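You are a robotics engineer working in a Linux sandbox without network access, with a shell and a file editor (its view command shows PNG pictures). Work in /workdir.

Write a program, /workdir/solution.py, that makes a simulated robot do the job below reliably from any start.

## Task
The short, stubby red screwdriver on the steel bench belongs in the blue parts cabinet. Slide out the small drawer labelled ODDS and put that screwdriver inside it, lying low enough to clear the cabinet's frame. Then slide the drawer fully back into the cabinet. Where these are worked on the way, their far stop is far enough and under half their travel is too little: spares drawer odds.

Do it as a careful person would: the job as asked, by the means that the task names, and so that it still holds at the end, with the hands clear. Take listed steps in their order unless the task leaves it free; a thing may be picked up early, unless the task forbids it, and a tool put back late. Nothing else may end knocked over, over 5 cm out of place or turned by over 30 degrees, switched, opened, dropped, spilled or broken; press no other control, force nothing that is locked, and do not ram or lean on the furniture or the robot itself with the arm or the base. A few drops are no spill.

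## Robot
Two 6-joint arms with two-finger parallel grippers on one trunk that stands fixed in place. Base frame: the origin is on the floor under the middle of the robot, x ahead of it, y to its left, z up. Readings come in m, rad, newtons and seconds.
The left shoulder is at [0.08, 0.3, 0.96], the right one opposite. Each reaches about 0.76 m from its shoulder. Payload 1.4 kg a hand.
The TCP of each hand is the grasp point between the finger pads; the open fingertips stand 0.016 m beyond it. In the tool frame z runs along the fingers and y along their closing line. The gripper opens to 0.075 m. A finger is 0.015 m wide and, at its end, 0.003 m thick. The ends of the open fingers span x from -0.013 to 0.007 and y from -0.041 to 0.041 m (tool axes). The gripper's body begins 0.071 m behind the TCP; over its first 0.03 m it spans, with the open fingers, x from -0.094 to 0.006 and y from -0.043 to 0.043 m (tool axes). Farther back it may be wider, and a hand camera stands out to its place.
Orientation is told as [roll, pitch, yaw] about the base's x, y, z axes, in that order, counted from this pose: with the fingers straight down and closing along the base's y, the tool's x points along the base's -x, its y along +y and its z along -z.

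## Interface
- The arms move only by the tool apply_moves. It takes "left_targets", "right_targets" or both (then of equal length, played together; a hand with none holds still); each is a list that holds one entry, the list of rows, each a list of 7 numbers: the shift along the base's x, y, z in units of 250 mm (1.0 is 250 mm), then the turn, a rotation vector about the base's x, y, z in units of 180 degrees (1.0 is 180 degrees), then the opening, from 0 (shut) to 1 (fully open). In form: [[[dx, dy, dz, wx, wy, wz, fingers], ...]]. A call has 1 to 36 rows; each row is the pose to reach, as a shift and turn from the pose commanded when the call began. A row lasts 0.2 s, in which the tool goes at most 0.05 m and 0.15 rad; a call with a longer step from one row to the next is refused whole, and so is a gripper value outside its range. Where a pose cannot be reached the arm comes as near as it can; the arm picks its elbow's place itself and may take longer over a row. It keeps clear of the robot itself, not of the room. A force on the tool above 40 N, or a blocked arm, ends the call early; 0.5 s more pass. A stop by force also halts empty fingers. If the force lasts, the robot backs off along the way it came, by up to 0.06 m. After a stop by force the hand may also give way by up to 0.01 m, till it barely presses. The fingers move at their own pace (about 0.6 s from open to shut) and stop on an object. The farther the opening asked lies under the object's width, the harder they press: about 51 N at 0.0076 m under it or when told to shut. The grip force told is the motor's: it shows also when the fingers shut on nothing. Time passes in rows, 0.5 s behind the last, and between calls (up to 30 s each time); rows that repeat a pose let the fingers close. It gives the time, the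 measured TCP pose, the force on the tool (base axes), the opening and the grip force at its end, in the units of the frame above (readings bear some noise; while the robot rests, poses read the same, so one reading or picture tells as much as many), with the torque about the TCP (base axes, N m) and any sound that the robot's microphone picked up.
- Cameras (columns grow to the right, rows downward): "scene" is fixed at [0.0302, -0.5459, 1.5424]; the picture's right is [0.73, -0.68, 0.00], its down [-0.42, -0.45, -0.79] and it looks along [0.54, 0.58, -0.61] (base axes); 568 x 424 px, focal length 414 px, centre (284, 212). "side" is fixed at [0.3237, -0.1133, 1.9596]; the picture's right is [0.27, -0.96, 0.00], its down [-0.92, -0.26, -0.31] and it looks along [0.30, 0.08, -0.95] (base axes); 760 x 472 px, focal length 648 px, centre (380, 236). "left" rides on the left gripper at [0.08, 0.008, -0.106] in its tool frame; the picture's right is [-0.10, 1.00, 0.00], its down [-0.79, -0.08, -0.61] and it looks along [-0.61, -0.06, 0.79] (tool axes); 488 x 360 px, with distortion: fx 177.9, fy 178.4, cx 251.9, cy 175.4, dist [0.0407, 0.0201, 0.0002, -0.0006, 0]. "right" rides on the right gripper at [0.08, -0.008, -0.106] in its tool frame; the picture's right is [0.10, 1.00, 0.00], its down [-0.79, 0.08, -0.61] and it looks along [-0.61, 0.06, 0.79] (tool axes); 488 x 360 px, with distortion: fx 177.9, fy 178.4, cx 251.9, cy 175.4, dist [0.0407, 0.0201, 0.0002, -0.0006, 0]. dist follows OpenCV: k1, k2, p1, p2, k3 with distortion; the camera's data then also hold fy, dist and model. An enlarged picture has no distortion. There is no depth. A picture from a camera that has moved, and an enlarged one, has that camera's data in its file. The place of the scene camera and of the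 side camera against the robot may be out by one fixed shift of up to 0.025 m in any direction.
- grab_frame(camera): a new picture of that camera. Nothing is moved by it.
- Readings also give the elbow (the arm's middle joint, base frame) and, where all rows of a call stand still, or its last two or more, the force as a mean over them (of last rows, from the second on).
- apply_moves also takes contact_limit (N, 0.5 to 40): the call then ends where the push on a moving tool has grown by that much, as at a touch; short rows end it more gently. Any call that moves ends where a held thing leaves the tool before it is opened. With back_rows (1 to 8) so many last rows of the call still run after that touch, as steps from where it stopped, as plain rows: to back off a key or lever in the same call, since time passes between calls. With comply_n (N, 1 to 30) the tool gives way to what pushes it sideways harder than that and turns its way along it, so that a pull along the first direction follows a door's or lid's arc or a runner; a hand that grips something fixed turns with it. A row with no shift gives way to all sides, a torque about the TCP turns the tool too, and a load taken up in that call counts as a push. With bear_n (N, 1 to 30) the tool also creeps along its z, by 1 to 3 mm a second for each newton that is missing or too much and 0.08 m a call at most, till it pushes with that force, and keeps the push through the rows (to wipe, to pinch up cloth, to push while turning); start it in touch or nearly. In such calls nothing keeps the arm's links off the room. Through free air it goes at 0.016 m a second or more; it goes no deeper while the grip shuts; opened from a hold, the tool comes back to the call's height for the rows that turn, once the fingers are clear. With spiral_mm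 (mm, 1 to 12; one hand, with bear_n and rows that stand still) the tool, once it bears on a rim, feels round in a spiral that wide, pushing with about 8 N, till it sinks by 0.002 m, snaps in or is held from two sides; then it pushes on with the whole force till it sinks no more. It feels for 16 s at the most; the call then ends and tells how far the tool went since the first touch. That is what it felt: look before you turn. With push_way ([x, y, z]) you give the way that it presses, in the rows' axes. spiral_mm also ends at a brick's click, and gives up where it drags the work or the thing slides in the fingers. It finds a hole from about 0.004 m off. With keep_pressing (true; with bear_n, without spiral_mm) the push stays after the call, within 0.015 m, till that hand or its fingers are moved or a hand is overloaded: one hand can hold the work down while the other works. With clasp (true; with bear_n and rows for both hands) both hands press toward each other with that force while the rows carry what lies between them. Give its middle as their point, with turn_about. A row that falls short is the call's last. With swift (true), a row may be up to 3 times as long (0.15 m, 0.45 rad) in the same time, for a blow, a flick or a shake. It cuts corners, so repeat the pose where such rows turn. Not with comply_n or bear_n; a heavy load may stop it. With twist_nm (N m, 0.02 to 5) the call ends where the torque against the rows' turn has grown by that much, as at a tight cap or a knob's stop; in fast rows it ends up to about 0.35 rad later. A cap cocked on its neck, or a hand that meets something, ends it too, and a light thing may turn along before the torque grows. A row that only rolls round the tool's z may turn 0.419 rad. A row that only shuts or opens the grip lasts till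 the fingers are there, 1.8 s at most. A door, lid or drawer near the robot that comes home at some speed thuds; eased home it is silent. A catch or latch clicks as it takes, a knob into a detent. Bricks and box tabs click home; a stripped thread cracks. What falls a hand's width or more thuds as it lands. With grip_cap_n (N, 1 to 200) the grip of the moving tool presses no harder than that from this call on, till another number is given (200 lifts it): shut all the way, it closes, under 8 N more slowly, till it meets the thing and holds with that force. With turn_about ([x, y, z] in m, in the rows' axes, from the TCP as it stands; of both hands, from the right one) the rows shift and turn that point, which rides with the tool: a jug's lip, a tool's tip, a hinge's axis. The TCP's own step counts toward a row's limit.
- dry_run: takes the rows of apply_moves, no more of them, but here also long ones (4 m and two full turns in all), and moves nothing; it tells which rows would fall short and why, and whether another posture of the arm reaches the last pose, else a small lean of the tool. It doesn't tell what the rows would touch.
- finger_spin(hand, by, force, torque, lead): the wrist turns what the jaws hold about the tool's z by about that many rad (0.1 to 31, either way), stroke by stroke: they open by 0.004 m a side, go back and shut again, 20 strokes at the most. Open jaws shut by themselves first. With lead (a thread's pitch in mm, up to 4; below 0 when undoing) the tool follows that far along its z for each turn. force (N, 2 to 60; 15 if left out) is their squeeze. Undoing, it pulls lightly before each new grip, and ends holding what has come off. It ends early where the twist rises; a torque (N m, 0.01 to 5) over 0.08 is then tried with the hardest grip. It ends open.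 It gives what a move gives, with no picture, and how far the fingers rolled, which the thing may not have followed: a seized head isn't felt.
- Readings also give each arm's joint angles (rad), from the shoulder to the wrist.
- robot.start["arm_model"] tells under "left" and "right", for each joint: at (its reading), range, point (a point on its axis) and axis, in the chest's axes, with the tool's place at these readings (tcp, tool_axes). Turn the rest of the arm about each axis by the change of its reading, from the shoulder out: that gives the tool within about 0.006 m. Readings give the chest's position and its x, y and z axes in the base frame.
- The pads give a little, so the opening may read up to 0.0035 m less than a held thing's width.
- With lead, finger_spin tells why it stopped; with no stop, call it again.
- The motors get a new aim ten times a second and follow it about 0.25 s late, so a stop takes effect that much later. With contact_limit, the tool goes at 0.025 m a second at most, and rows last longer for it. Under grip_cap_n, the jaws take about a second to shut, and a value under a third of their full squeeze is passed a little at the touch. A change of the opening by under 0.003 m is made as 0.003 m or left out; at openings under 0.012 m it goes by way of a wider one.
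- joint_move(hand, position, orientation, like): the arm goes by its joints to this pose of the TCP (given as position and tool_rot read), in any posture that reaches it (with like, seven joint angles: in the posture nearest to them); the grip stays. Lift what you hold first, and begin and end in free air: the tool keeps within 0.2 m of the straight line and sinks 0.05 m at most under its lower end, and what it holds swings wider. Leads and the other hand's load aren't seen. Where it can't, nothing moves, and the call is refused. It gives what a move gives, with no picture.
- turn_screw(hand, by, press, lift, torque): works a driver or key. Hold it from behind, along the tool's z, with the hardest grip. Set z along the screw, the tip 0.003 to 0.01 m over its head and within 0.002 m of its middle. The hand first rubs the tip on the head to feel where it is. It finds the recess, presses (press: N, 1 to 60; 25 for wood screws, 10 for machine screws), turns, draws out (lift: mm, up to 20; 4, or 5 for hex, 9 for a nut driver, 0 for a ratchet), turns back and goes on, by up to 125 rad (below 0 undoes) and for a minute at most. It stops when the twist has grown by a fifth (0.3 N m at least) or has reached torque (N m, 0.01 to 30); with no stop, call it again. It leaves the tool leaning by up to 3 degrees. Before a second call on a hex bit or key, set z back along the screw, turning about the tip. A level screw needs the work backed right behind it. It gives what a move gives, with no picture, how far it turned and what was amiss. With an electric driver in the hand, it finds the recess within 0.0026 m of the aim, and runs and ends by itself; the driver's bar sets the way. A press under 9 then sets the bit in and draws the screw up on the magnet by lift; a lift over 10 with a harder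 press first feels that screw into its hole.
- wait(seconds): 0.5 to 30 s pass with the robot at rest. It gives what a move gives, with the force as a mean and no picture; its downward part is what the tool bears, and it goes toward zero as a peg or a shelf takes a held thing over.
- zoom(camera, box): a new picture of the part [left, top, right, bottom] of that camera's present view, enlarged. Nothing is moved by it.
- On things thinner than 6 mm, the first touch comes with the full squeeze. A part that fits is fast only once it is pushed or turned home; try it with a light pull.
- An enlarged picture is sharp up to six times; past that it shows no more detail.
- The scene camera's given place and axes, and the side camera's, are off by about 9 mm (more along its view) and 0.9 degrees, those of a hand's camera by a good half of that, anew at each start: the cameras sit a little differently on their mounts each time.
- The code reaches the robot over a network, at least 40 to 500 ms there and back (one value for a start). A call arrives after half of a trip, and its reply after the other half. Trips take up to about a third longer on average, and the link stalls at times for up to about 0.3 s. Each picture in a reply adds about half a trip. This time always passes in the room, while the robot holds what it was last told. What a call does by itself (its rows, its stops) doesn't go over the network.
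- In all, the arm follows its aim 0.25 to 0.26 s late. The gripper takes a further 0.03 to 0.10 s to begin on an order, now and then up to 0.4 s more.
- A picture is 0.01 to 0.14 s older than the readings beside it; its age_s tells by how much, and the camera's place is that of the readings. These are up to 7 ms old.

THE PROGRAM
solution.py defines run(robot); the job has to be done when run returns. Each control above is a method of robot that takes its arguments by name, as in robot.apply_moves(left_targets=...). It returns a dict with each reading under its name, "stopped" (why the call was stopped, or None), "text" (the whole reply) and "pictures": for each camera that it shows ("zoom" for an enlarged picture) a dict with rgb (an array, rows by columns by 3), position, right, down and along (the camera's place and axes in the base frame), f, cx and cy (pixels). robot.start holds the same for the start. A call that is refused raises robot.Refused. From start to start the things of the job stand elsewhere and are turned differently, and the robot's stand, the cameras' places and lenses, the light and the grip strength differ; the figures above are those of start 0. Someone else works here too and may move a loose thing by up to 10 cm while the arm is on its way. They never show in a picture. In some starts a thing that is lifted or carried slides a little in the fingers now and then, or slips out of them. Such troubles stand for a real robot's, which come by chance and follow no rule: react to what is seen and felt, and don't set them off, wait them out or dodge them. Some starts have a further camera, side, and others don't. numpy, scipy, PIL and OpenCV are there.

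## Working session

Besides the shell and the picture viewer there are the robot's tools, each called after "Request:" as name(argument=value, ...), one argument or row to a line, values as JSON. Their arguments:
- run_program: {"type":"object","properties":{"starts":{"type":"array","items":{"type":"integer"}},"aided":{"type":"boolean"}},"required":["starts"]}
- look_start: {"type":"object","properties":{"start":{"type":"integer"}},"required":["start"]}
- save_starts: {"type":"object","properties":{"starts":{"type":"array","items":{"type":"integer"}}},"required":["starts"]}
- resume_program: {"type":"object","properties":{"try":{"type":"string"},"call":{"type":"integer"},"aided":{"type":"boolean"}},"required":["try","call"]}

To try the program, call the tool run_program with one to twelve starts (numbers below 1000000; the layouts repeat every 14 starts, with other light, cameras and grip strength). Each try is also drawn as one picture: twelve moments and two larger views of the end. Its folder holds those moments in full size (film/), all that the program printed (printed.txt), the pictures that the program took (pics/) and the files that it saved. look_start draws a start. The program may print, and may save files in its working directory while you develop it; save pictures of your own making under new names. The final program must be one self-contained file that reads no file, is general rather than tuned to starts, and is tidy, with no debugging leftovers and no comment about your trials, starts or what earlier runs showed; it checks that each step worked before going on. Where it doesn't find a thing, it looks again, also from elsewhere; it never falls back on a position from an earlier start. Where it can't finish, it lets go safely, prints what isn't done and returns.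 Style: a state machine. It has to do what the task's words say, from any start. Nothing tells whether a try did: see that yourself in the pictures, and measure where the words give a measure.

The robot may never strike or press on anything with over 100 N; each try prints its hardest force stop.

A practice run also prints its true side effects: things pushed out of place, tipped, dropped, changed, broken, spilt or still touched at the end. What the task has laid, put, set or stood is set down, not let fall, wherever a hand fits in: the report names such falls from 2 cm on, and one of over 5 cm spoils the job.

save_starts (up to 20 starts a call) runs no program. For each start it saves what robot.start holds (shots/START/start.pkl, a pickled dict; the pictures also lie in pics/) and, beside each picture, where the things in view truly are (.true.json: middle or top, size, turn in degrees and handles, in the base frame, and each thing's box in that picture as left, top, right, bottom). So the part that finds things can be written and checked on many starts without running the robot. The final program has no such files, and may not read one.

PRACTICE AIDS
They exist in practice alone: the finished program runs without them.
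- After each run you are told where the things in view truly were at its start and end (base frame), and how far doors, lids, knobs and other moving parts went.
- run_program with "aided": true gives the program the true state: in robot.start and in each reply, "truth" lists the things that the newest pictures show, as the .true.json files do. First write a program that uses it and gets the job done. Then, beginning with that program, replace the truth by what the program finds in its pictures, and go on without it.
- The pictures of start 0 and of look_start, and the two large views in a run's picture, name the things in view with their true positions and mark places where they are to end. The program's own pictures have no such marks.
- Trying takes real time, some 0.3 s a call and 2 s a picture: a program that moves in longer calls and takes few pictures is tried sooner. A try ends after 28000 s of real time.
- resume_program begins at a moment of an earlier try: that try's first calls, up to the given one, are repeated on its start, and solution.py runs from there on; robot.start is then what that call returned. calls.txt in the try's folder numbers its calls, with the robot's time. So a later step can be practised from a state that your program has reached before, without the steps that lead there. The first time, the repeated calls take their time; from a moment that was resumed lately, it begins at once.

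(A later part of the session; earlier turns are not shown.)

```bash
cd /workdir; cat > summ.py <<'E'
import pickle,json,glob,numpy as np
for s in range(20):
    d=pickle.load(open(f'shots/{s}/start.pkl','rb'))
    th={}
    for f in glob.glob(f'shots/{s}/pics/*.true.json'):
        for t in json.load(open(f))['things']: th[t['name']]=t
    print('---',s,list(d['pictures']),d['left_position'],d['right_position'],d['chest position'])
    for c in ('scene','side'):
        if c in d['pictures']:
            p=d['pictures'][c]; print('   ',c,p['position'],p['along'],p['f'],p['rgb'].shape)
    p=d['pictures']['left']; print('    left',p['f'],p['rgb'].shape,p.get('dist'))
    for n,t in th.items():
        print('     ',n,{k:v for k,v in t.items() if k not in('name','box','moves','now')})
E
python3 summ.py
```

```text
--- 0 ['scene', 'right', 'left', 'side'] [0.3027, 0.3005, 0.8932] [0.3058, -0.3025, 0.8844] [0.0001, -0.0001, 0.9601]
    scene [ 0.0302 -0.5459  1.5424] [ 0.5411  0.5798 -0.6091] 413.7 (424, 568, 3)
    side [ 0.3237 -0.1133  1.9596] [ 0.2968  0.0833 -0.9513] 648.4 (472, 760, 3)
    left 177.9 (360, 488, 3) [ 0.0407  0.0201  0.0002 -0.0006  0.    ]
      spares drawer odds {'centre': [0.823, -0.183, 0.984], 'handles': [[0.733, -0.183, 0.978]], 'axis': [-1.0, 0.0, 0.0], 'shut_open': [0.0, 0.125]}
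      stubby screwdriver {'centre': [0.565, 0.058, 0.896], 'size': [0.095, 0.036, 0.033], 'yaw': 152.0, 'tilt': 0, 'foot_top_z': [0.88, 0.913], 'handles': [[0.588, 0.046, 0.896]]}
      rinse nozzle {'centre': [0.5, -0.22, 0.89], 'size': [0.016, 0.018, 0.02], 'yaw': 132.0, 'tilt': 0, 'foot_top_z': [0.88, 0.9]}
      cross screwdriver {'centre': [0.526, -0.42, 0.895], 'size': [0.204, 0.034, 0.031], 'yaw': 20.0, 'tilt': 0, 'foot_top_z': [0.88, 0.911], 'handles': [[0.473, -0.439, 0.895]]}
      parts drawer {'centre': [0.488, -0.44, 0.758], 'handles': [[0.296, -0.44, 0.775]], 'axis': [-1.0, 0.0, 0.0], 'shut_open': [0.0, 0.384]}
      tool drawer {'centre': [0.488, 0.1, 0.758], 'handles': [[0.296, 0.1, 0.775]], 'axis': [-1.0, 0.0, 0.0], 'shut_open': [0.0, 0.384]}
--- 1 ['scene', 'right', 'left', 'side'] [0.3095, 0.2977, 0.8867] [0.3069, -0.298, 0.8844] [-0.0001, 0.0003, 0.96]
    scene [0.4396 0.5111 1.8293] [ 0.1278 -0.589  -0.798 ] 582.5 (424, 568, 3)
    side [ 0.4985 -0.0324  2.0027] [ 0.0744  0.0899 -0.9932] 648.4 (472, 760, 3)
    left 177.9 (360, 488, 3) [ 0.0407  0.0201  0.0002 -0.0006  0.    ]
      spares drawer odds {'centre': [0.823, 0.018, 0.984], 'handles': [[0.733, 0.018, 0.978]], 'axis': [-1.0, 0.0, 0.0], 'shut_open': [0.0, 0.125]}
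      stubby screwdriver {'centre': [0.588, 0.057, 0.896], 'size': [0.095, 0.036, 0.033], 'yaw': -57.0, 'tilt': 0, 'foot_top_z': [0.88, 0.913], 'handles': [[0.574, 0.079, 0.896]]}
      cross screwdriver {'centre': [0.45, -0.286, 0.895], 'size': [0.204, 0.034, 0.031], 'yaw': 20.0, 'tilt': 0, 'foot_top_z': [0.88, 0.911], 'handles': [[0.397, -0.305, 0.895]]}
      tool drawer {'centre': [0.488, 0.3, 0.758], 'handles': [[0.296, 0.3, 0.775]], 'axis': [-1.0, 0.0, 0.0], 'shut_open': [0.0, 0.384]}
      parts drawer {'centre': [0.488, -0.24, 0.758], 'handles': [[0.296, -0.24, 0.775]], 'axis': [-1.0, 0.0, 0.0], 'shut_open': [0.0, 0.384]}
      rinse nozzle {'centre': [0.5, -0.02, 0.89], 'size': [0.016, 0.018, 0.02], 'yaw': 132.0, 'tilt': 0, 'foot_top_z': [0.88, 0.9]}
      squeegee {'centre': [0.71, -0.396, 0.892], 'size': [0.25, 0.18, 0.025], 'yaw': -70.0, 'tilt': 0, 'foot_top_z': [0.88, 0.905], 'handles': [[0.679, -0.407, 0.892]]}
--- 2 ['scene', 'right', 'left', 'side'] [0.3057, 0.3016, 0.8852] [0.3063, -0.2988, 0.8843] [0.0, -0.0001, 0.96]
    scene [0.4496 0.6469 1.7161] [ 0.0889 -0.7109 -0.6976] 582.5 (424, 568, 3)
    side [0.4861 0.0141 2.0036] [ 0.0648  0.061  -0.996 ] 648.4 (472, 760, 3)
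    left 177.9 (360, 488, 3) [ 0.0407  0.0201  0.0002 -0.0006  0.    ]
      spares drawer odds {'centre': [0.823, 0.018, 0.984], 'handles': [[0.733, 0.018, 0.978]], 'axis': [-1.0, 0.0, 0.0], 'shut_open': [0.0, 0.125]}
      stubby screwdriver {'centre': [0.559, 0.139, 0.896], 'size': [0.095, 0.036, 0.033], 'yaw': -68.0, 'tilt': 0, 'foot_top_z': [0.88, 0.913], 'handles': [[0.549, 0.163, 0.896]]}
      cross screwdriver {'centre': [0.52, -0.22, 0.895], 'size': [0.204, 0.034, 0.031], 'yaw': 20.0, 'tilt': 0, 'foot_top_z': [0.88, 0.911], 'handles': [[0.467, -0.239, 0.895]]}
      tool drawer {'centre': [0.488, 0.3, 0.758], 'handles': [[0.296, 0.3, 0.775]], 'axis': [-1.0, 0.0, 0.0], 'shut_open': [0.0, 0.384]}
      parts drawer {'centre': [0.488, -0.24, 0.758], 'handles': [[0.296, -0.24, 0.775]], 'axis': [-1.0, 0.0, 0.0], 'shut_open': [0.0, 0.384]}
      rinse nozzle {'centre': [0.5, -0.02, 0.89], 'size': [0.016, 0.018, 0.02], 'yaw': 132.0, 'tilt': 0, 'foot_top_z': [0.88, 0.9]}
--- 3 ['scene', 'right', 'left', 'side'] [0.3066, 0.3023, 0.8847] [0.3025, -0.2992, 0.8845] [0.0001, -0.0001, 0.9599]
    scene [-0.148  -0.6613  1.8641] [ 0.517   0.518  -0.6815] 582.5 (424, 568, 3)
    side [0.5512 0.0132 2.0244] [ 0.0617 -0.136  -0.9888] 648.4 (472, 760, 3)
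    left 177.9 (360, 488, 3) [ 0.0407  0.0201  0.0002 -0.0006  0.    ]
      spares drawer odds {'top': [0.87, -0.132, 0.966], 'size': [0.088, 0.132], 'yaw': -90.0}
      stubby screwdriver {'centre': [0.631, -0.073, 0.896], 'size': [0.095, 0.036, 0.033], 'yaw': 37.0, 'tilt': 0, 'foot_top_z': [0.88, 0.913], 'handles': [[0.61, -0.089, 0.896]]}
      cross screwdriver {'centre': [0.5, -0.301, 0.895], 'size': [0.204, 0.034, 0.031], 'yaw': 20.0, 'tilt': 0, 'foot_top_z': [0.88, 0.911], 'handles': [[0.447, -0.32, 0.895]]}
      rinse nozzle {'centre': [0.55, -0.17, 0.89], 'size': [0.016, 0.018, 0.02], 'yaw': 132.0, 'tilt': 0, 'foot_top_z': [0.88, 0.9]}
      parts drawer {'centre': [0.538, -0.39, 0.758], 'handles': [[0.346, -0.39, 0.775]], 'axis': [-1.0, 0.0, 0.0], 'shut_open': [0.0, 0.384]}
      tool drawer {'centre': [0.538, 0.15, 0.758], 'handles': [[0.346, 0.15, 0.775]], 'axis': [-1.0, 0.0, 0.0], 'shut_open': [0.0, 0.384]}
--- 4 ['scene', 'right', 'left', 'side'] [0.3024, 0.3002, 0.8866] [0.3071, -0.3026, 0.8845] [0.0, -0.0, 0.96]
    scene [0.1072 0.5015 1.6741] [ 0.4168 -0.5446 -0.7278] 401.0 (424, 568, 3)
    side [0.5018 0.0259 2.0064] [ 0.0526  0.0372 -0.9979] 648.4 (472, 760, 3)
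    left 177.9 (360, 488, 3) [ 0.0407  0.0201  0.0002 -0.0006  0.    ]
      spares drawer odds {'centre': [0.823, 0.018, 0.984], 'handles': [[0.733, 0.018, 0.978]], 'axis': [-1.0, 0.0, 0.0], 'shut_open': [0.0, 0.125]}
      stubby screwdriver {'centre': [0.635, 0.187, 0.896], 'size': [0.095, 0.036, 0.033], 'yaw': -17.0, 'tilt': 0, 'foot_top_z': [0.88, 0.913], 'handles': [[0.61, 0.195, 0.896]]}
      cross screwdriver {'centre': [0.45, -0.18, 0.895], 'size': [0.204, 0.034, 0.031], 'yaw': 20.0, 'tilt': 0, 'foot_top_z': [0.88, 0.911], 'handles': [[0.397, -0.199, 0.895]]}
      tool drawer {'centre': [0.488, 0.3, 0.758], 'handles': [[0.296, 0.3, 0.775]], 'axis': [-1.0, 0.0, 0.0], 'shut_open': [0.0, 0.384]}
      parts drawer {'centre': [0.488, -0.24, 0.758], 'handles': [[0.296, -0.24, 0.775]], 'axis': [-1.0, 0.0, 0.0], 'shut_open': [0.0, 0.384]}
      rinse nozzle {'centre': [0.5, -0.02, 0.89], 'size': [0.016, 0.018, 0.02], 'yaw': 132.0, 'tilt': 0, 'foot_top_z': [0.88, 0.9]}
      squeegee {'centre': [0.71, -0.29, 0.892], 'size': [0.25, 0.18, 0.025], 'yaw': -70.0, 'tilt': 0, 'foot_top_z': [0.88, 0.905], 'handles': [[0.679, -0.301, 0.892]]}
--- 5 ['scene', 'right', 'left', 'side'] [0.3053, 0.3, 0.8846] [0.3062, -0.3001, 0.8843] [0.0001, 0.0, 0.96]
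    scene [ 0.1607 -0.4337  1.764 ] [ 0.3855  0.4248 -0.8191] 429.1 (424, 568, 3)
    side [0.4912 0.2032 1.9744] [ 0.0444 -0.3367 -0.9406] 648.4 (472, 760, 3)
    left 177.9 (360, 488, 3) [ 0.0407  0.0201  0.0002 -0.0006  0.    ]
      spares drawer odds {'centre': [0.873, -0.133, 0.984], 'handles': [[0.783, -0.133, 0.978]], 'axis': [-1.0, 0.0, 0.0], 'shut_open': [0.0, 0.125]}
      stubby screwdriver {'centre': [0.479, -0.015, 0.896], 'size': [0.095, 0.036, 0.033], 'yaw': -99.0, 'tilt': 0, 'foot_top_z': [0.88, 0.913], 'handles': [[0.483, 0.011, 0.896]]}
      cross screwdriver {'centre': [0.5, -0.465, 0.895], 'size': [0.204, 0.034, 0.031], 'yaw': 20.0, 'tilt': 0, 'foot_top_z': [0.88, 0.911], 'handles': [[0.447, -0.484, 0.895]]}
      rinse nozzle {'centre': [0.55, -0.17, 0.89], 'size': [0.016, 0.018, 0.02], 'yaw': 132.0, 'tilt': 0, 'foot_top_z': [0.88, 0.9]}
      parts drawer {'centre': [0.538, -0.39, 0.758], 'handles': [[0.346, -0.39, 0.775]], 'axis': [-1.0, 0.0, 0.0], 'shut_open': [0.0, 0.384]}
      tool drawer {'centre': [0.538, 0.15, 0.758], 'handles': [[0.346, 0.15, 0.775]], 'axis': [-1.0, 0.0, 0.0], 'shut_open': [0.0, 0.384]}
--- 6 ['scene', 'right', 'left', 'side'] [0.3051, 0.2999, 0.8848] [0.3063, -0.3003, 0.8848] [0.0, -0.0001, 0.96]
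    scene [ 0.15   -0.6179  1.5842] [ 0.4049  0.6537 -0.6393] 411.0 (424, 568, 3)
    side [0.157 0.079 2.281] [ 0.2955 -0.1203 -0.9477] 648.4 (472, 760, 3)
    left 177.9 (360, 488, 3) [ 0.0407  0.0201  0.0002 -0.0006  0.    ]
      spares drawer odds {'centre': [0.873, -0.083, 0.984], 'handles': [[0.783, -0.083, 0.978]], 'axis': [-1.0, 0.0, 0.0], 'shut_open': [0.0, 0.125]}
      stubby screwdriver {'centre': [0.542, 0.077, 0.896], 'size': [0.095, 0.036, 0.033], 'yaw': -1.0, 'tilt': 0, 'foot_top_z': [0.88, 0.913], 'handles': [[0.516, 0.077, 0.896]]}
      cross screwdriver {'centre': [0.55, -0.32, 0.895], 'size': [0.204, 0.034, 0.031], 'yaw': 20.0, 'tilt': 0, 'foot_top_z': [0.88, 0.911], 'handles': [[0.497, -0.339, 0.895]]}
      parts drawer {'centre': [0.538, -0.34, 0.758], 'handles': [[0.346, -0.34, 0.775]], 'axis': [-1.0, 0.0, 0.0], 'shut_open': [0.0, 0.384]}
      tool drawer {'centre': [0.538, 0.2, 0.758], 'handles': [[0.346, 0.2, 0.775]], 'axis': [-1.0, 0.0, 0.0], 'shut_open': [0.0, 0.384]}
      rinse nozzle {'centre': [0.55, -0.12, 0.89], 'size': [0.016, 0.018, 0.02], 'yaw': 132.0, 'tilt': 0, 'foot_top_z': [0.88, 0.9]}
--- 7 ['scene', 'right', 'left', 'side'] [0.3075, 0.2982, 0.8852] [0.3069, -0.3022, 0.8846] [0.0001, -0.0001, 0.96]
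    scene [0.1232 0.4905 1.6869] [ 0.3906 -0.545  -0.7419] 404.1 (424, 568, 3)
    side [ 0.3585 -0.2645  1.9284] [ 0.1879  0.4133 -0.891 ] 648.4 (472, 760, 3)
    left 177.9 (360, 488, 3) [ 0.0407  0.0201  0.0002 -0.0006  0.    ]
      spares drawer odds {'centre': [0.823, 0.018, 0.984], 'handles': [[0.733, 0.018, 0.978]], 'axis': [-1.0, 0.0, 0.0], 'shut_open': [0.0, 0.125]}
      stubby screwdriver {'centre': [0.522, 0.203, 0.896], 'size': [0.095, 0.036, 0.033], 'yaw': 13.0, 'tilt': 0, 'foot_top_z': [0.88, 0.913], 'handles': [[0.497, 0.197, 0.896]]}
      cross screwdriver {'centre': [0.45, -0.286, 0.895], 'size': [0.204, 0.034, 0.031], 'yaw': 20.0, 'tilt': 0, 'foot_top_z': [0.88, 0.911], 'handles': [[0.397, -0.305, 0.895]]}
      tool drawer {'centre': [0.488, 0.3, 0.758], 'handles': [[0.296, 0.3, 0.775]], 'axis': [-1.0, 0.0, 0.0], 'shut_open': [0.0, 0.384]}
      parts drawer {'centre': [0.488, -0.24, 0.758], 'handles': [[0.296, -0.24, 0.775]], 'axis': [-1.0, 0.0, 0.0], 'shut_open': [0.0, 0.384]}
      rinse nozzle {'centre': [0.5, -0.02, 0.89], 'size': [0.016, 0.018, 0.02], 'yaw': 132.0, 'tilt': 0, 'foot_top_z': [0.88, 0.9]}
      squeegee {'centre': [0.71, -0.396, 0.892], 'size': [0.25, 0.18, 0.025], 'yaw': -70.0, 'tilt': 0, 'foot_top_z': [0.88, 0.905], 'handles': [[0.679, -0.407, 0.892]]}
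--- 8 ['scene', 'right', 'left', 'side'] [0.3053, 0.3027, 0.8855] [0.307, -0.3006, 0.8847] [-0.0001, 0.0001, 0.9601]
    scene [0.2973 0.4702 1.8112] [ 0.2306 -0.6135 -0.7553] 575.4 (424, 568, 3)
    side [ 0.5074 -0.0624  1.9951] [ 0.0353  0.0361 -0.9987] 648.4 (472, 760, 3)
    left 177.9 (360, 488, 3) [ 0.0407  0.0201  0.0002 -0.0006  0.    ]
      spares drawer odds {'centre': [0.873, -0.133, 0.984], 'handles': [[0.783, -0.133, 0.978]], 'axis': [-1.0, 0.0, 0.0], 'shut_open': [0.0, 0.125]}
      stubby screwdriver {'centre': [0.468, 0.069, 0.896], 'size': [0.095, 0.036, 0.033], 'yaw': 79.0, 'tilt': 0, 'foot_top_z': [0.88, 0.913], 'handles': [[0.463, 0.044, 0.896]]}
      cross screwdriver {'centre': [0.5, -0.246, 0.895], 'size': [0.204, 0.034, 0.031], 'yaw': 20.0, 'tilt': 0, 'foot_top_z': [0.88, 0.911], 'handles': [[0.447, -0.265, 0.895]]}
      rinse nozzle {'centre': [0.55, -0.17, 0.89], 'size': [0.016, 0.018, 0.02], 'yaw': 132.0, 'tilt': 0, 'foot_top_z': [0.88, 0.9]}
      parts drawer {'centre': [0.538, -0.39, 0.758], 'handles': [[0.346, -0.39, 0.775]], 'axis': [-1.0, 0.0, 0.0], 'shut_open': [0.0, 0.384]}
      tool drawer {'centre': [0.538, 0.15, 0.758], 'handles': [[0.346, 0.15, 0.775]], 'axis': [-1.0, 0.0, 0.0], 'shut_open': [0.0, 0.384]}
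--- 9 ['scene', 'right', 'left', 'side'] [0.3062, 0.2988, 0.8844] [0.3059, -0.299, 0.8843] [0.0001, 0.0, 0.9599]
    scene [ 0.4556 -0.5279  1.8213] [ 0.0914  0.6536 -0.7513] 582.5 (424, 568, 3)
    side [0.3223 0.1827 1.9456] [ 0.2779 -0.1951 -0.9406] 648.4 (472, 760, 3)
    left 177.9 (360, 488, 3) [ 0.0407  0.0201  0.0002 -0.0006  0.    ]
      spares drawer odds {'centre': [0.823, 0.018, 0.984], 'handles': [[0.733, 0.018, 0.978]], 'axis': [-1.0, 0.0, 0.0], 'shut_open': [0.0, 0.125]}
      stubby screwdriver {'centre': [0.543, 0.072, 0.896], 'size': [0.095, 0.036, 0.033], 'yaw': -151.0, 'tilt': 0, 'foot_top_z': [0.88, 0.913], 'handles': [[0.566, 0.085, 0.896]]}
      cross screwdriver {'centre': [0.491, -0.22, 0.895], 'size': [0.204, 0.034, 0.031], 'yaw': 20.0, 'tilt': 0, 'foot_top_z': [0.88, 0.911], 'handles': [[0.438, -0.239, 0.895]]}
      tool drawer {'centre': [0.488, 0.3, 0.758], 'handles': [[0.296, 0.3, 0.775]], 'axis': [-1.0, 0.0, 0.0], 'shut_open': [0.0, 0.384]}
      parts drawer {'centre': [0.488, -0.24, 0.758], 'handles': [[0.296, -0.24, 0.775]], 'axis': [-1.0, 0.0, 0.0], 'shut_open': [0.0, 0.384]}
      rinse nozzle {'centre': [0.5, -0.02, 0.89], 'size': [0.016, 0.018, 0.02], 'yaw': 132.0, 'tilt': 0, 'foot_top_z': [0.88, 0.9]}
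--- 10 ['scene', 'right', 'left', 'side'] [0.3066, 0.2981, 0.8846] [0.3064, -0.2989, 0.8842] [-0.0, 0.0, 0.9598]
    scene [ 1.5000e-03 -4.4090e-01  1.6152e+00] [ 0.5614  0.4855 -0.6701] 399.5 (424, 568, 3)
    side [ 0.4821 -0.0731  1.9953] [ 0.0756 -0.0256 -0.9968] 527.1 (472, 760, 3)
    left 177.9 (360, 488, 3) [ 0.0407  0.0201  0.0002 -0.0006  0.    ]
      spares drawer odds {'centre': [0.873, -0.133, 0.984], 'handles': [[0.783, -0.133, 0.978]], 'axis': [-1.0, 0.0, 0.0], 'shut_open': [0.0, 0.125]}
      stubby screwdriver {'centre': [0.496, -0.079, 0.896], 'size': [0.095, 0.036, 0.033], 'yaw': 24.0, 'tilt': 0, 'foot_top_z': [0.88, 0.913], 'handles': [[0.472, -0.09, 0.896]]}
      cross screwdriver {'centre': [0.5, -0.407, 0.895], 'size': [0.204, 0.034, 0.031], 'yaw': 20.0, 'tilt': 0, 'foot_top_z': [0.88, 0.911], 'handles': [[0.447, -0.426, 0.895]]}
      rinse nozzle {'centre': [0.55, -0.17, 0.89], 'size': [0.016, 0.018, 0.02], 'yaw': 132.0, 'tilt': 0, 'foot_top_z': [0.88, 0.9]}
      parts drawer {'centre': [0.538, -0.39, 0.758], 'handles': [[0.346, -0.39, 0.775]], 'axis': [-1.0, 0.0, 0.0], 'shut_open': [0.0, 0.384]}
      tool drawer {'centre': [0.538, 0.15, 0.758], 'handles': [[0.346, 0.15, 0.775]], 'axis': [-1.0, 0.0, 0.0], 'shut_open': [0.0, 0.384]}
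--- 11 ['scene', 'right', 'left', 'side'] [0.3054, 0.3019, 0.8847] [0.3062, -0.2997, 0.8847] [-0.0002, -0.0, 0.9599]
    scene [-0.0292 -0.6988  1.9368] [ 0.4232  0.5253 -0.7382] 582.5 (424, 568, 3)
    side [0.4103 0.0189 2.0013] [ 0.1926 -0.1168 -0.9743] 594.9 (472, 760, 3)
    left 177.9 (360, 488, 3) [ 0.0407  0.0201  0.0002 -0.0006  0.    ]
      spares drawer odds {'centre': [0.873, -0.133, 0.984], 'handles': [[0.783, -0.133, 0.978]], 'axis': [-1.0, 0.0, 0.0], 'shut_open': [0.0, 0.125]}
      stubby screwdriver {'centre': [0.569, -0.022, 0.896], 'size': [0.095, 0.036, 0.033], 'yaw': 19.0, 'tilt': 0, 'foot_top_z': [0.88, 0.913], 'handles': [[0.545, -0.031, 0.896]]}
      cross screwdriver {'centre': [0.5, -0.32, 0.895], 'size': [0.204, 0.034, 0.031], 'yaw': 20.0, 'tilt': 0, 'foot_top_z': [0.88, 0.911], 'handles': [[0.447, -0.339, 0.895]]}
      rinse nozzle {'centre': [0.55, -0.17, 0.89], 'size': [0.016, 0.018, 0.02], 'yaw': 132.0, 'tilt': 0, 'foot_top_z': [0.88, 0.9]}
      parts drawer {'centre': [0.538, -0.39, 0.758], 'handles': [[0.346, -0.39, 0.775]], 'axis': [-1.0, 0.0, 0.0], 'shut_open': [0.0, 0.384]}
      tool drawer {'centre': [0.538, 0.15, 0.758], 'handles': [[0.346, 0.15, 0.775]], 'axis': [-1.0, 0.0, 0.0], 'shut_open': [0.0, 0.384]}
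--- 12 ['scene', 'right', 'left', 'side'] [0.3023, 0.3005, 0.89] [0.3069, -0.3006, 0.8843] [0.0002, -0.0, 0.96]
    scene [0.2482 0.4704 1.7913] [ 0.3176 -0.5858 -0.7457] 512.6 (424, 568, 3)
    side [ 0.4772 -0.1043  1.9957] [ 0.0642  0.0949 -0.9934] 648.4 (472, 760, 3)
    left 177.9 (360, 488, 3) [ 0.0407  0.0201  0.0002 -0.0006  0.    ]
      spares drawer odds {'centre': [0.873, -0.133, 0.984], 'handles': [[0.783, -0.133, 0.978]], 'axis': [-1.0, 0.0, 0.0], 'shut_open': [0.0, 0.125]}
      stubby screwdriver {'centre': [0.493, 0.142, 0.896], 'size': [0.095, 0.036, 0.033], 'yaw': 177.0, 'tilt': 0, 'foot_top_z': [0.88, 0.913], 'handles': [[0.519, 0.141, 0.896]]}
      cross screwdriver {'centre': [0.5, -0.3, 0.895], 'size': [0.204, 0.034, 0.031], 'yaw': 20.0, 'tilt': 0, 'foot_top_z': [0.88, 0.911], 'handles': [[0.447, -0.319, 0.895]]}
      rinse nozzle {'centre': [0.55, -0.17, 0.89], 'size': [0.016, 0.018, 0.02], 'yaw': 132.0, 'tilt': 0, 'foot_top_z': [0.88, 0.9]}
      parts drawer {'centre': [0.538, -0.39, 0.758], 'handles': [[0.346, -0.39, 0.775]], 'axis': [-1.0, 0.0, 0.0], 'shut_open': [0.0, 0.384]}
      tool drawer {'centre': [0.538, 0.15, 0.758], 'handles': [[0.346, 0.15, 0.775]], 'axis': [-1.0, 0.0, 0.0], 'shut_open': [0.0, 0.384]}
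--- 13 ['scene', 'right', 'left', 'side'] [0.305, 0.2994, 0.8875] [0.3088, -0.3025, 0.8849] [0.0, -0.0001, 0.96]
    scene [ 0.0909 -0.5009  1.6614] [ 0.4646  0.5173 -0.7187] 410.8 (424, 568, 3)
    side [0.4461 0.0046 2.0091] [ 0.1902 -0.0785 -0.9786] 645.6 (472, 760, 3)
    left 177.9 (360, 488, 3) [ 0.0407  0.0201  0.0002 -0.0006  0.    ]
      spares drawer odds {'top': [0.87, -0.132, 0.966], 'size': [0.088, 0.132], 'yaw': -90.0}
      stubby screwdriver {'centre': [0.632, 0.007, 0.896], 'size': [0.095, 0.036, 0.033], 'yaw': 29.0, 'tilt': 0, 'foot_top_z': [0.88, 0.913], 'handles': [[0.609, -0.006, 0.896]]}
      cross screwdriver {'centre': [0.5, -0.272, 0.895], 'size': [0.204, 0.034, 0.031], 'yaw': 20.0, 'tilt': 0, 'foot_top_z': [0.88, 0.911], 'handles': [[0.447, -0.291, 0.895]]}
      parts drawer {'centre': [0.538, -0.39, 0.758], 'handles': [[0.346, -0.39, 0.775]], 'axis': [-1.0, 0.0, 0.0], 'shut_open': [0.0, 0.384]}
      rinse nozzle {'centre': [0.55, -0.17, 0.89], 'size': [0.016, 0.018, 0.02], 'yaw': 132.0, 'tilt': 0, 'foot_top_z': [0.88, 0.9]}
      tool drawer {'centre': [0.538, 0.15, 0.758], 'handles': [[0.346, 0.15, 0.775]], 'axis': [-1.0, 0.0, 0.0], 'shut_open': [0.0, 0.384]}
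--- 14 ['scene', 'right', 'left', 'side'] [0.3027, 0.3005, 0.889] [0.3056, -0.2979, 0.8842] [0.0, 0.0, 0.9598]
    scene [ 0.0968 -0.5927  1.5563] [ 0.4943  0.6028 -0.6263] 420.5 (424, 568, 3)
    side [ 0.4957 -0.25    1.9661] [ 0.0783  0.2311 -0.9698] 648.4 (472, 760, 3)
    left 177.9 (360, 488, 3) [ 0.0407  0.0201  0.0002 -0.0006  0.    ]
      spares drawer odds {'centre': [0.823, -0.183, 0.984], 'handles': [[0.733, -0.183, 0.978]], 'axis': [-1.0, 0.0, 0.0], 'shut_open': [0.0, 0.125]}
      stubby screwdriver {'centre': [0.565, 0.058, 0.896], 'size': [0.095, 0.036, 0.033], 'yaw': 152.0, 'tilt': 0, 'foot_top_z': [0.88, 0.913], 'handles': [[0.588, 0.046, 0.896]]}
      rinse nozzle {'centre': [0.5, -0.22, 0.89], 'size': [0.016, 0.018, 0.02], 'yaw': 132.0, 'tilt': 0, 'foot_top_z': [0.88, 0.9]}
      cross screwdriver {'centre': [0.526, -0.42, 0.895], 'size': [0.204, 0.034, 0.031], 'yaw': 20.0, 'tilt': 0, 'foot_top_z': [0.88, 0.911], 'handles': [[0.473, -0.439, 0.895]]}
      parts drawer {'centre': [0.488, -0.44, 0.758], 'handles': [[0.296, -0.44, 0.775]], 'axis': [-1.0, 0.0, 0.0], 'shut_open': [0.0, 0.384]}
      tool drawer {'centre': [0.488, 0.1, 0.758], 'handles': [[0.296, 0.1, 0.775]], 'axis': [-1.0, 0.0, 0.0], 'shut_open': [0.0, 0.384]}
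--- 15 ['scene', 'right', 'left', 'side'] [0.3117, 0.3014, 0.8878] [0.307, -0.3023, 0.8844] [-0.0001, 0.0, 0.96]
    scene [0.1986 0.4926 1.7468] [ 0.3574 -0.4925 -0.7936] 417.4 (424, 568, 3)
    side [ 0.4093 -0.0719  1.9886] [ 0.1857  0.1431 -0.9721] 648.4 (472, 760, 3)
    left 177.9 (360, 488, 3) [ 0.0407  0.0201  0.0002 -0.0006  0.    ]
      spares drawer odds {'centre': [0.823, 0.018, 0.984], 'handles': [[0.733, 0.018, 0.978]], 'axis': [-1.0, 0.0, 0.0], 'shut_open': [0.0, 0.125]}
      stubby screwdriver {'centre': [0.588, 0.057, 0.896], 'size': [0.095, 0.036, 0.033], 'yaw': -57.0, 'tilt': 0, 'foot_top_z': [0.88, 0.913], 'handles': [[0.574, 0.079, 0.896]]}
      cross screwdriver {'centre': [0.45, -0.286, 0.895], 'size': [0.204, 0.034, 0.031], 'yaw': 20.0, 'tilt': 0, 'foot_top_z': [0.88, 0.911], 'handles': [[0.397, -0.305, 0.895]]}
      tool drawer {'centre': [0.488, 0.3, 0.758], 'handles': [[0.296, 0.3, 0.775]], 'axis': [-1.0, 0.0, 0.0], 'shut_open': [0.0, 0.384]}
      parts drawer {'centre': [0.488, -0.24, 0.758], 'handles': [[0.296, -0.24, 0.775]], 'axis': [-1.0, 0.0, 0.0], 'shut_open': [0.0, 0.384]}
      rinse nozzle {'centre': [0.5, -0.02, 0.89], 'size': [0.016, 0.018, 0.02], 'yaw': 132.0, 'tilt': 0, 'foot_top_z': [0.88, 0.9]}
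      squeegee {'centre': [0.71, -0.396, 0.892], 'size': [0.25, 0.18, 0.025], 'yaw': -70.0, 'tilt': 0, 'foot_top_z': [0.88, 0.905], 'handles': [[0.679, -0.407, 0.892]]}
--- 16 ['scene', 'right', 'left', 'side'] [0.305, 0.2978, 0.8846] [0.3063, -0.2983, 0.8845] [0.0002, 0.0, 0.96]
    scene [ 0.17   -0.6469  1.5595] [ 0.3504  0.7135 -0.6067] 405.8 (424, 568, 3)
    side [0.4718 0.0125 2.0005] [ 0.0882  0.07   -0.9936] 648.4 (472, 760, 3)
    left 177.9 (360, 488, 3) [ 0.0407  0.0201  0.0002 -0.0006  0.    ]
      spares drawer odds {'centre': [0.823, 0.018, 0.984], 'handles': [[0.733, 0.018, 0.978]], 'axis': [-1.0, 0.0, 0.0], 'shut_open': [0.0, 0.125]}
      stubby screwdriver {'centre': [0.559, 0.139, 0.896], 'size': [0.095, 0.036, 0.033], 'yaw': -68.0, 'tilt': 0, 'foot_top_z': [0.88, 0.913], 'handles': [[0.549, 0.163, 0.896]]}
      cross screwdriver {'centre': [0.52, -0.22, 0.895], 'size': [0.204, 0.034, 0.031], 'yaw': 20.0, 'tilt': 0, 'foot_top_z': [0.88, 0.911], 'handles': [[0.467, -0.239, 0.895]]}
      tool drawer {'centre': [0.488, 0.3, 0.758], 'handles': [[0.296, 0.3, 0.775]], 'axis': [-1.0, 0.0, 0.0], 'shut_open': [0.0, 0.384]}
      parts drawer {'centre': [0.488, -0.24, 0.758], 'handles': [[0.296, -0.24, 0.775]], 'axis': [-1.0, 0.0, 0.0], 'shut_open': [0.0, 0.384]}
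      rinse nozzle {'centre': [0.5, -0.02, 0.89], 'size': [0.016, 0.018, 0.02], 'yaw': 132.0, 'tilt': 0, 'foot_top_z': [0.88, 0.9]}
--- 17 ['scene', 'right', 'left', 'side'] [0.3067, 0.3026, 0.8846] [0.3047, -0.3004, 0.8844] [0.0, 0.0002, 0.9601]
    scene [ 0.1969 -0.3763  1.8275] [ 0.4251  0.4539 -0.7831] 582.5 (424, 568, 3)
    side [0.6111 0.0718 2.0239] [-0.0107 -0.1817 -0.9833] 648.4 (472, 760, 3)
    left 177.9 (360, 488, 3) [ 0.0407  0.0201  0.0002 -0.0006  0.    ]
      spares drawer odds {'centre': [0.873, -0.133, 0.984], 'handles': [[0.783, -0.133, 0.978]], 'axis': [-1.0, 0.0, 0.0], 'shut_open': [0.0, 0.125]}
      stubby screwdriver {'centre': [0.631, -0.073, 0.896], 'size': [0.095, 0.036, 0.033], 'yaw': 37.0, 'tilt': 0, 'foot_top_z': [0.88, 0.913], 'handles': [[0.61, -0.089, 0.896]]}
      cross screwdriver {'centre': [0.5, -0.301, 0.895], 'size': [0.204, 0.034, 0.031], 'yaw': 20.0, 'tilt': 0, 'foot_top_z': [0.88, 0.911], 'handles': [[0.447, -0.32, 0.895]]}
      rinse nozzle {'centre': [0.55, -0.17, 0.89], 'size': [0.016, 0.018, 0.02], 'yaw': 132.0, 'tilt': 0, 'foot_top_z': [0.88, 0.9]}
      parts drawer {'centre': [0.538, -0.39, 0.758], 'handles': [[0.346, -0.39, 0.775]], 'axis': [-1.0, 0.0, 0.0], 'shut_open': [0.0, 0.384]}
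      tool drawer {'centre': [0.538, 0.15, 0.758], 'handles': [[0.346, 0.15, 0.775]], 'axis': [-1.0, 0.0, 0.0], 'shut_open': [0.0, 0.384]}
--- 18 ['scene', 'right', 'left', 'side'] [0.3025, 0.2982, 0.887] [0.307, -0.2985, 0.8845] [0.0001, -0.0, 0.96]
    scene [0.1735 0.6348 1.5806] [ 0.427  -0.6458 -0.6329] 402.2 (424, 568, 3)
    side [0.4508 0.1006 1.9917] [ 0.1581 -0.0307 -0.987 ] 648.4 (472, 760, 3)
    left 177.9 (360, 488, 3) [ 0.0407  0.0201  0.0002 -0.0006  0.    ]
      spares drawer odds {'centre': [0.823, 0.018, 0.984], 'handles': [[0.733, 0.018, 0.978]], 'axis': [-1.0, 0.0, 0.0], 'shut_open': [0.0, 0.125]}
      stubby screwdriver {'centre': [0.635, 0.187, 0.896], 'size': [0.095, 0.036, 0.033], 'yaw': -17.0, 'tilt': 0, 'foot_top_z': [0.88, 0.913], 'handles': [[0.61, 0.195, 0.896]]}
      cross screwdriver {'centre': [0.45, -0.18, 0.895], 'size': [0.204, 0.034, 0.031], 'yaw': 20.0, 'tilt': 0, 'foot_top_z': [0.88, 0.911], 'handles': [[0.397, -0.199, 0.895]]}
      tool drawer {'centre': [0.488, 0.3, 0.758], 'handles': [[0.296, 0.3, 0.775]], 'axis': [-1.0, 0.0, 0.0], 'shut_open': [0.0, 0.384]}
      parts drawer {'centre': [0.488, -0.24, 0.758], 'handles': [[0.296, -0.24, 0.775]], 'axis': [-1.0, 0.0, 0.0], 'shut_open': [0.0, 0.384]}
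      rinse nozzle {'centre': [0.5, -0.02, 0.89], 'size': [0.016, 0.018, 0.02], 'yaw': 132.0, 'tilt': 0, 'foot_top_z': [0.88, 0.9]}
      squeegee {'centre': [0.71, -0.29, 0.892], 'size': [0.25, 0.18, 0.025], 'yaw': -70.0, 'tilt': 0, 'foot_top_z': [0.88, 0.905], 'handles': [[0.679, -0.301, 0.892]]}
--- 19 ['scene', 'right', 'left', 'side'] [0.3055, 0.2999, 0.8845] [0.3059, -0.2991, 0.8845] [0.0001, -0.0001, 0.96]
    scene [ 0.6204 -0.5723  1.7919] [-0.0706  0.5669 -0.8208] 582.5 (424, 568, 3)
    side [0.2605 0.1437 1.9285] [ 0.3229 -0.2602 -0.91  ] 523.5 (472, 760, 3)
    left 177.9 (360, 488, 3) [ 0.0407  0.0201  0.0002 -0.0006  0.    ]
      spares drawer odds {'centre': [0.873, -0.133, 0.984], 'handles': [[0.783, -0.133, 0.978]], 'axis': [-1.0, 0.0, 0.0], 'shut_open': [0.0, 0.125]}
      stubby screwdriver {'centre': [0.479, -0.015, 0.896], 'size': [0.095, 0.036, 0.033], 'yaw': -99.0, 'tilt': 0, 'foot_top_z': [0.88, 0.913], 'handles': [[0.483, 0.011, 0.896]]}
      cross screwdriver {'centre': [0.5, -0.465, 0.895], 'size': [0.204, 0.034, 0.031], 'yaw': 20.0, 'tilt': 0, 'foot_top_z': [0.88, 0.911], 'handles': [[0.447, -0.484, 0.895]]}
      rinse nozzle {'centre': [0.55, -0.17, 0.89], 'size': [0.016, 0.018, 0.02], 'yaw': 132.0, 'tilt': 0, 'foot_top_z': [0.88, 0.9]}
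      parts drawer {'centre': [0.538, -0.39, 0.758], 'handles': [[0.346, -0.39, 0.775]], 'axis': [-1.0, 0.0, 0.0], 'shut_open': [0.0, 0.384]}
      tool drawer {'centre': [0.538, 0.15, 0.758], 'handles': [[0.346, 0.15, 0.775]], 'axis': [-1.0, 0.0, 0.0], 'shut_open': [0.0, 0.384]}
```

```bash
cd /workdir; mkdir -p v; cat > mont.py <<'E'
import pickle,numpy as np,cv2,sys
def mont(ims,cols,size):
    out=[]
    for n,im in ims:
        s=min(size[0]/im.shape[1],size[1]/im.shape[0])
        r=cv2.resize(im,None,fx=s,fy=s,interpolation=cv2.INTER_AREA if s<1 else cv2.INTER_CUBIC)
        c=np.zeros((size[1],size[0],3),np.uint8); c[:r.shape[0],:r.shape[1]]=r[:size[1],:size[0]]
        cv2.putText(c,str(n),(4,18),0,0.6,(0,255,255),2); out.append(c)
    while len(out)%cols: out.append(np.zeros_like(out[0]))
    return np.vstack([np.hstack(out[i:i+cols]) for i in range(0,len(out),cols)])
if __name__=='__main__':
    for k,rng in enumerate((range(0,9),range(9,18))):
        ims=[(s,pickle.load(open(f'shots/{s}/start.pkl','rb'))['pictures']['scene']['rgb'][...,::-1].copy()) for s in rng]
        cv2.imwrite(f'v/scene{k}.png',mont(ims,3,(600,440)))
E
python3 mont.py
```

```text
(no output)
```

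View /workdir/v/scene0.png

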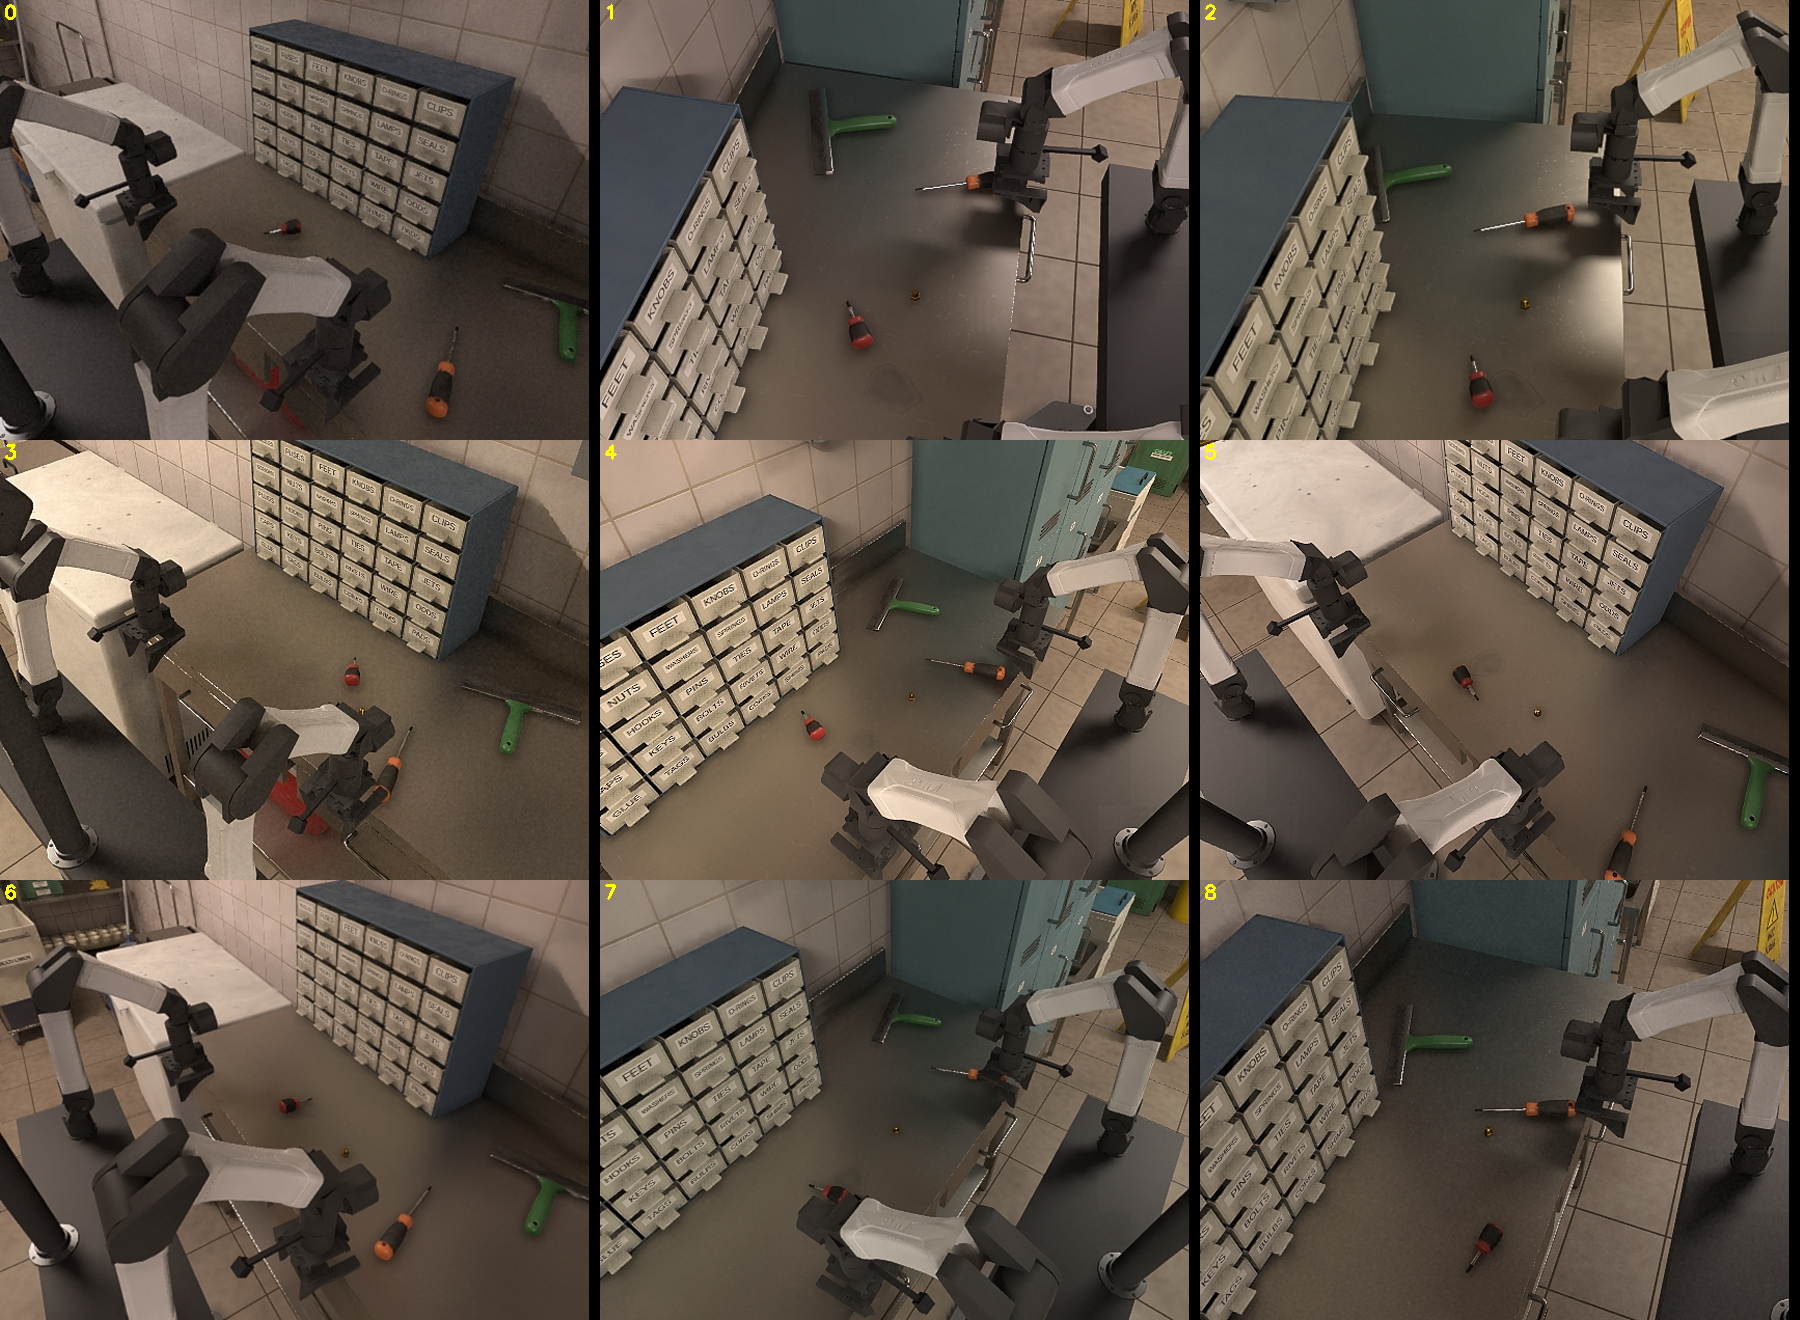

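View /workdir/v/scene1.png

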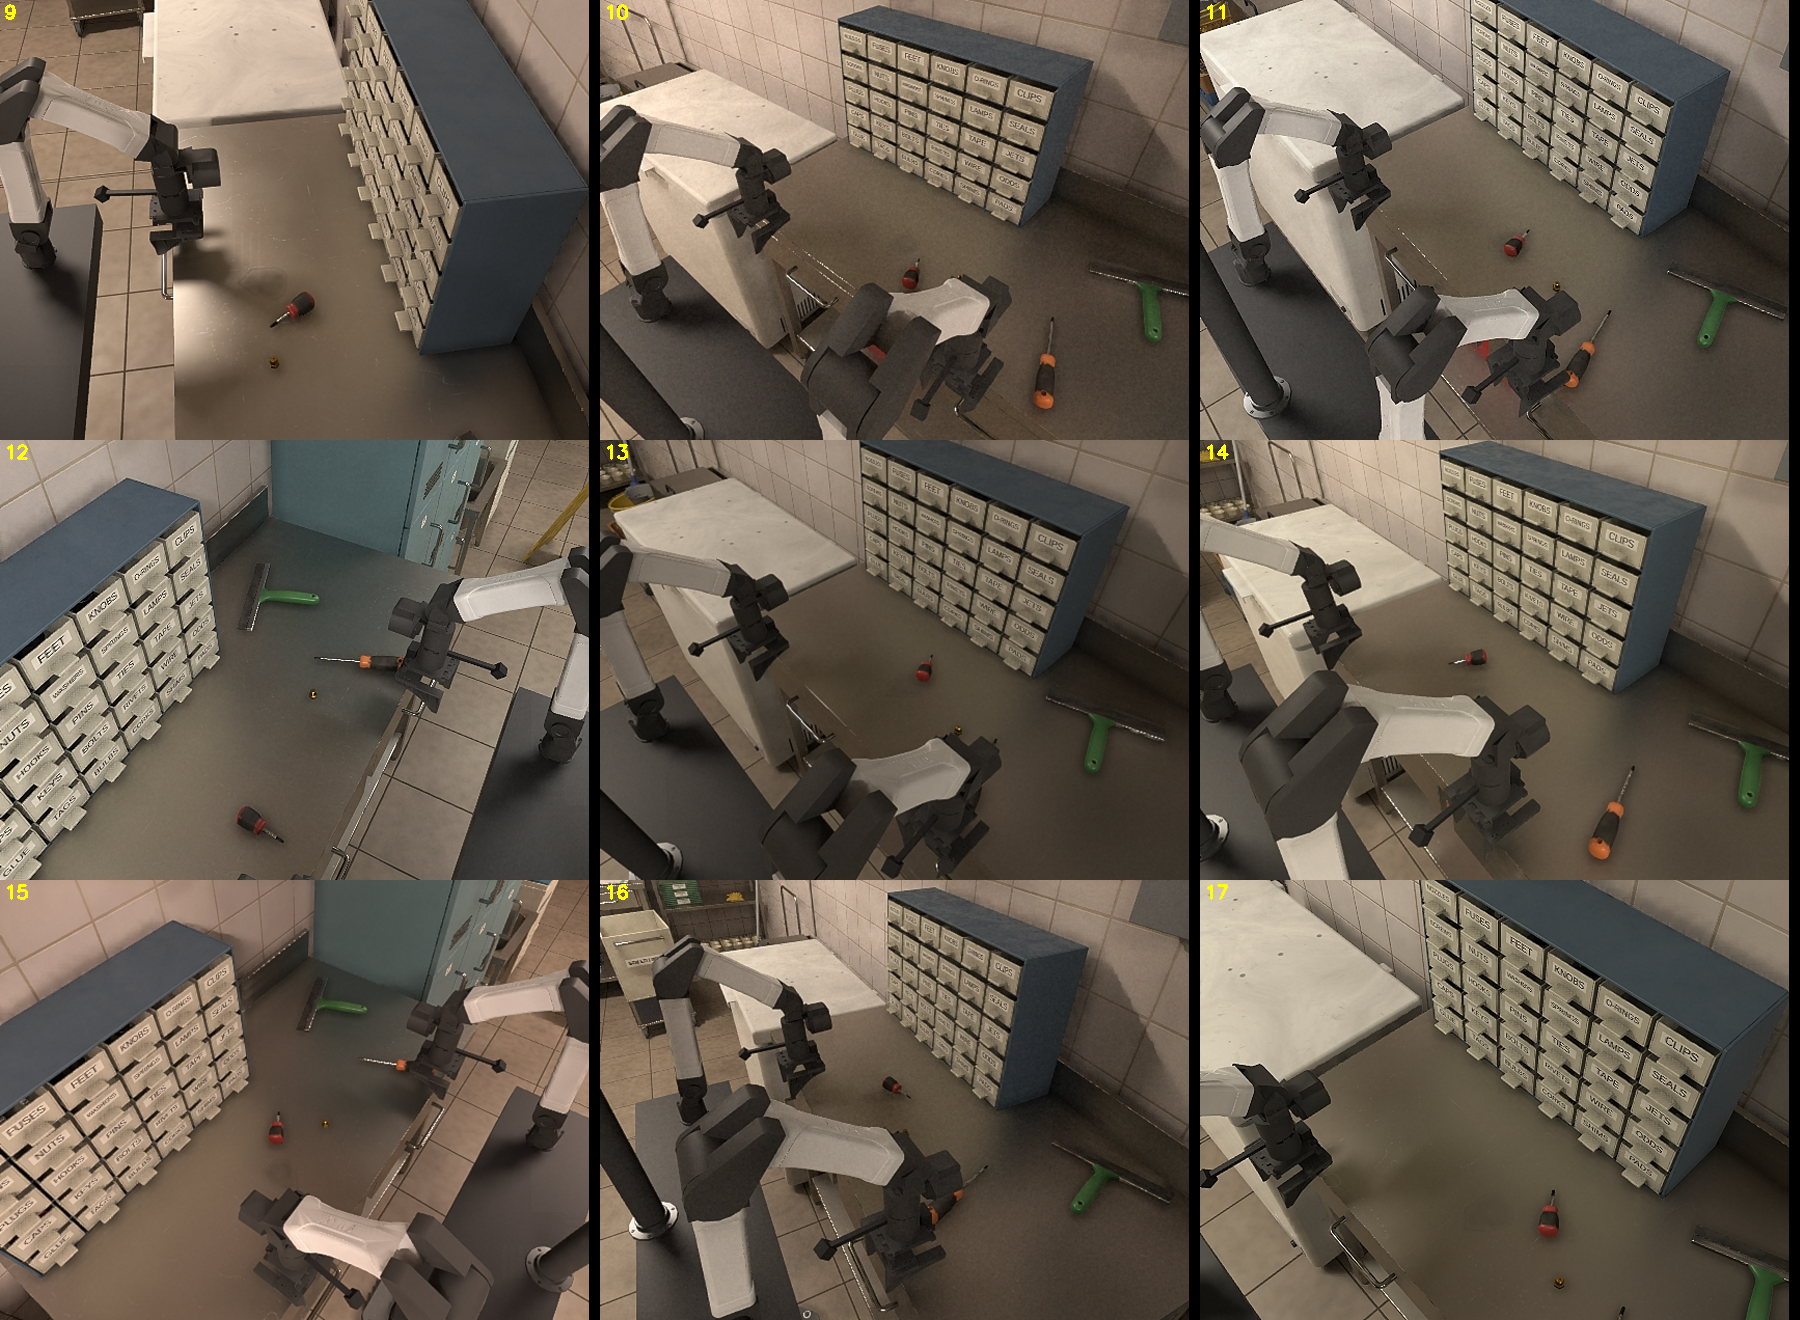

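```bash
cd /workdir; cat > solution.py <<'E'
import numpy as np
def proj(p,X):
    d=np.asarray(X)-p['position']; z=d@p['along']
    return np.array([p['cx']+p['f']*(d@p['right'])/z,p['cy']+p['f']*(d@p['down'])/z])
def run(robot):
    st=robot.start
    th={t['name']:t for t in st['truth']}
    print(st['truth'])
    def z(cam,X,w):
        p=st['pictures'][cam]; u=proj(p,X); H,W=p['rgb'].shape[:2]
        h=w*H/W
        l=min(max(0,u[0]-w/2),W-w); t=min(max(0,u[1]-h/2),H-h)
        r=robot.zoom(camera=cam,box=[int(l),int(t),int(l+w),int(t+h)])
        print(r['text']); print({k:(v if k!='rgb' else v.shape) for k,v in r['pictures']['zoom'].items()})
    h=th['spares drawer odds']['handles'][0]
    z('scene',h,110); z('side',h,130)
    z('scene',th['stubby screwdriver']['centre'],95)
    z('side',th['stubby screwdriver']['centre'],125)
    z('scene',np.array(st['left_position'])+[0,0,0.1],200)
E
```

```text
(no output)
```

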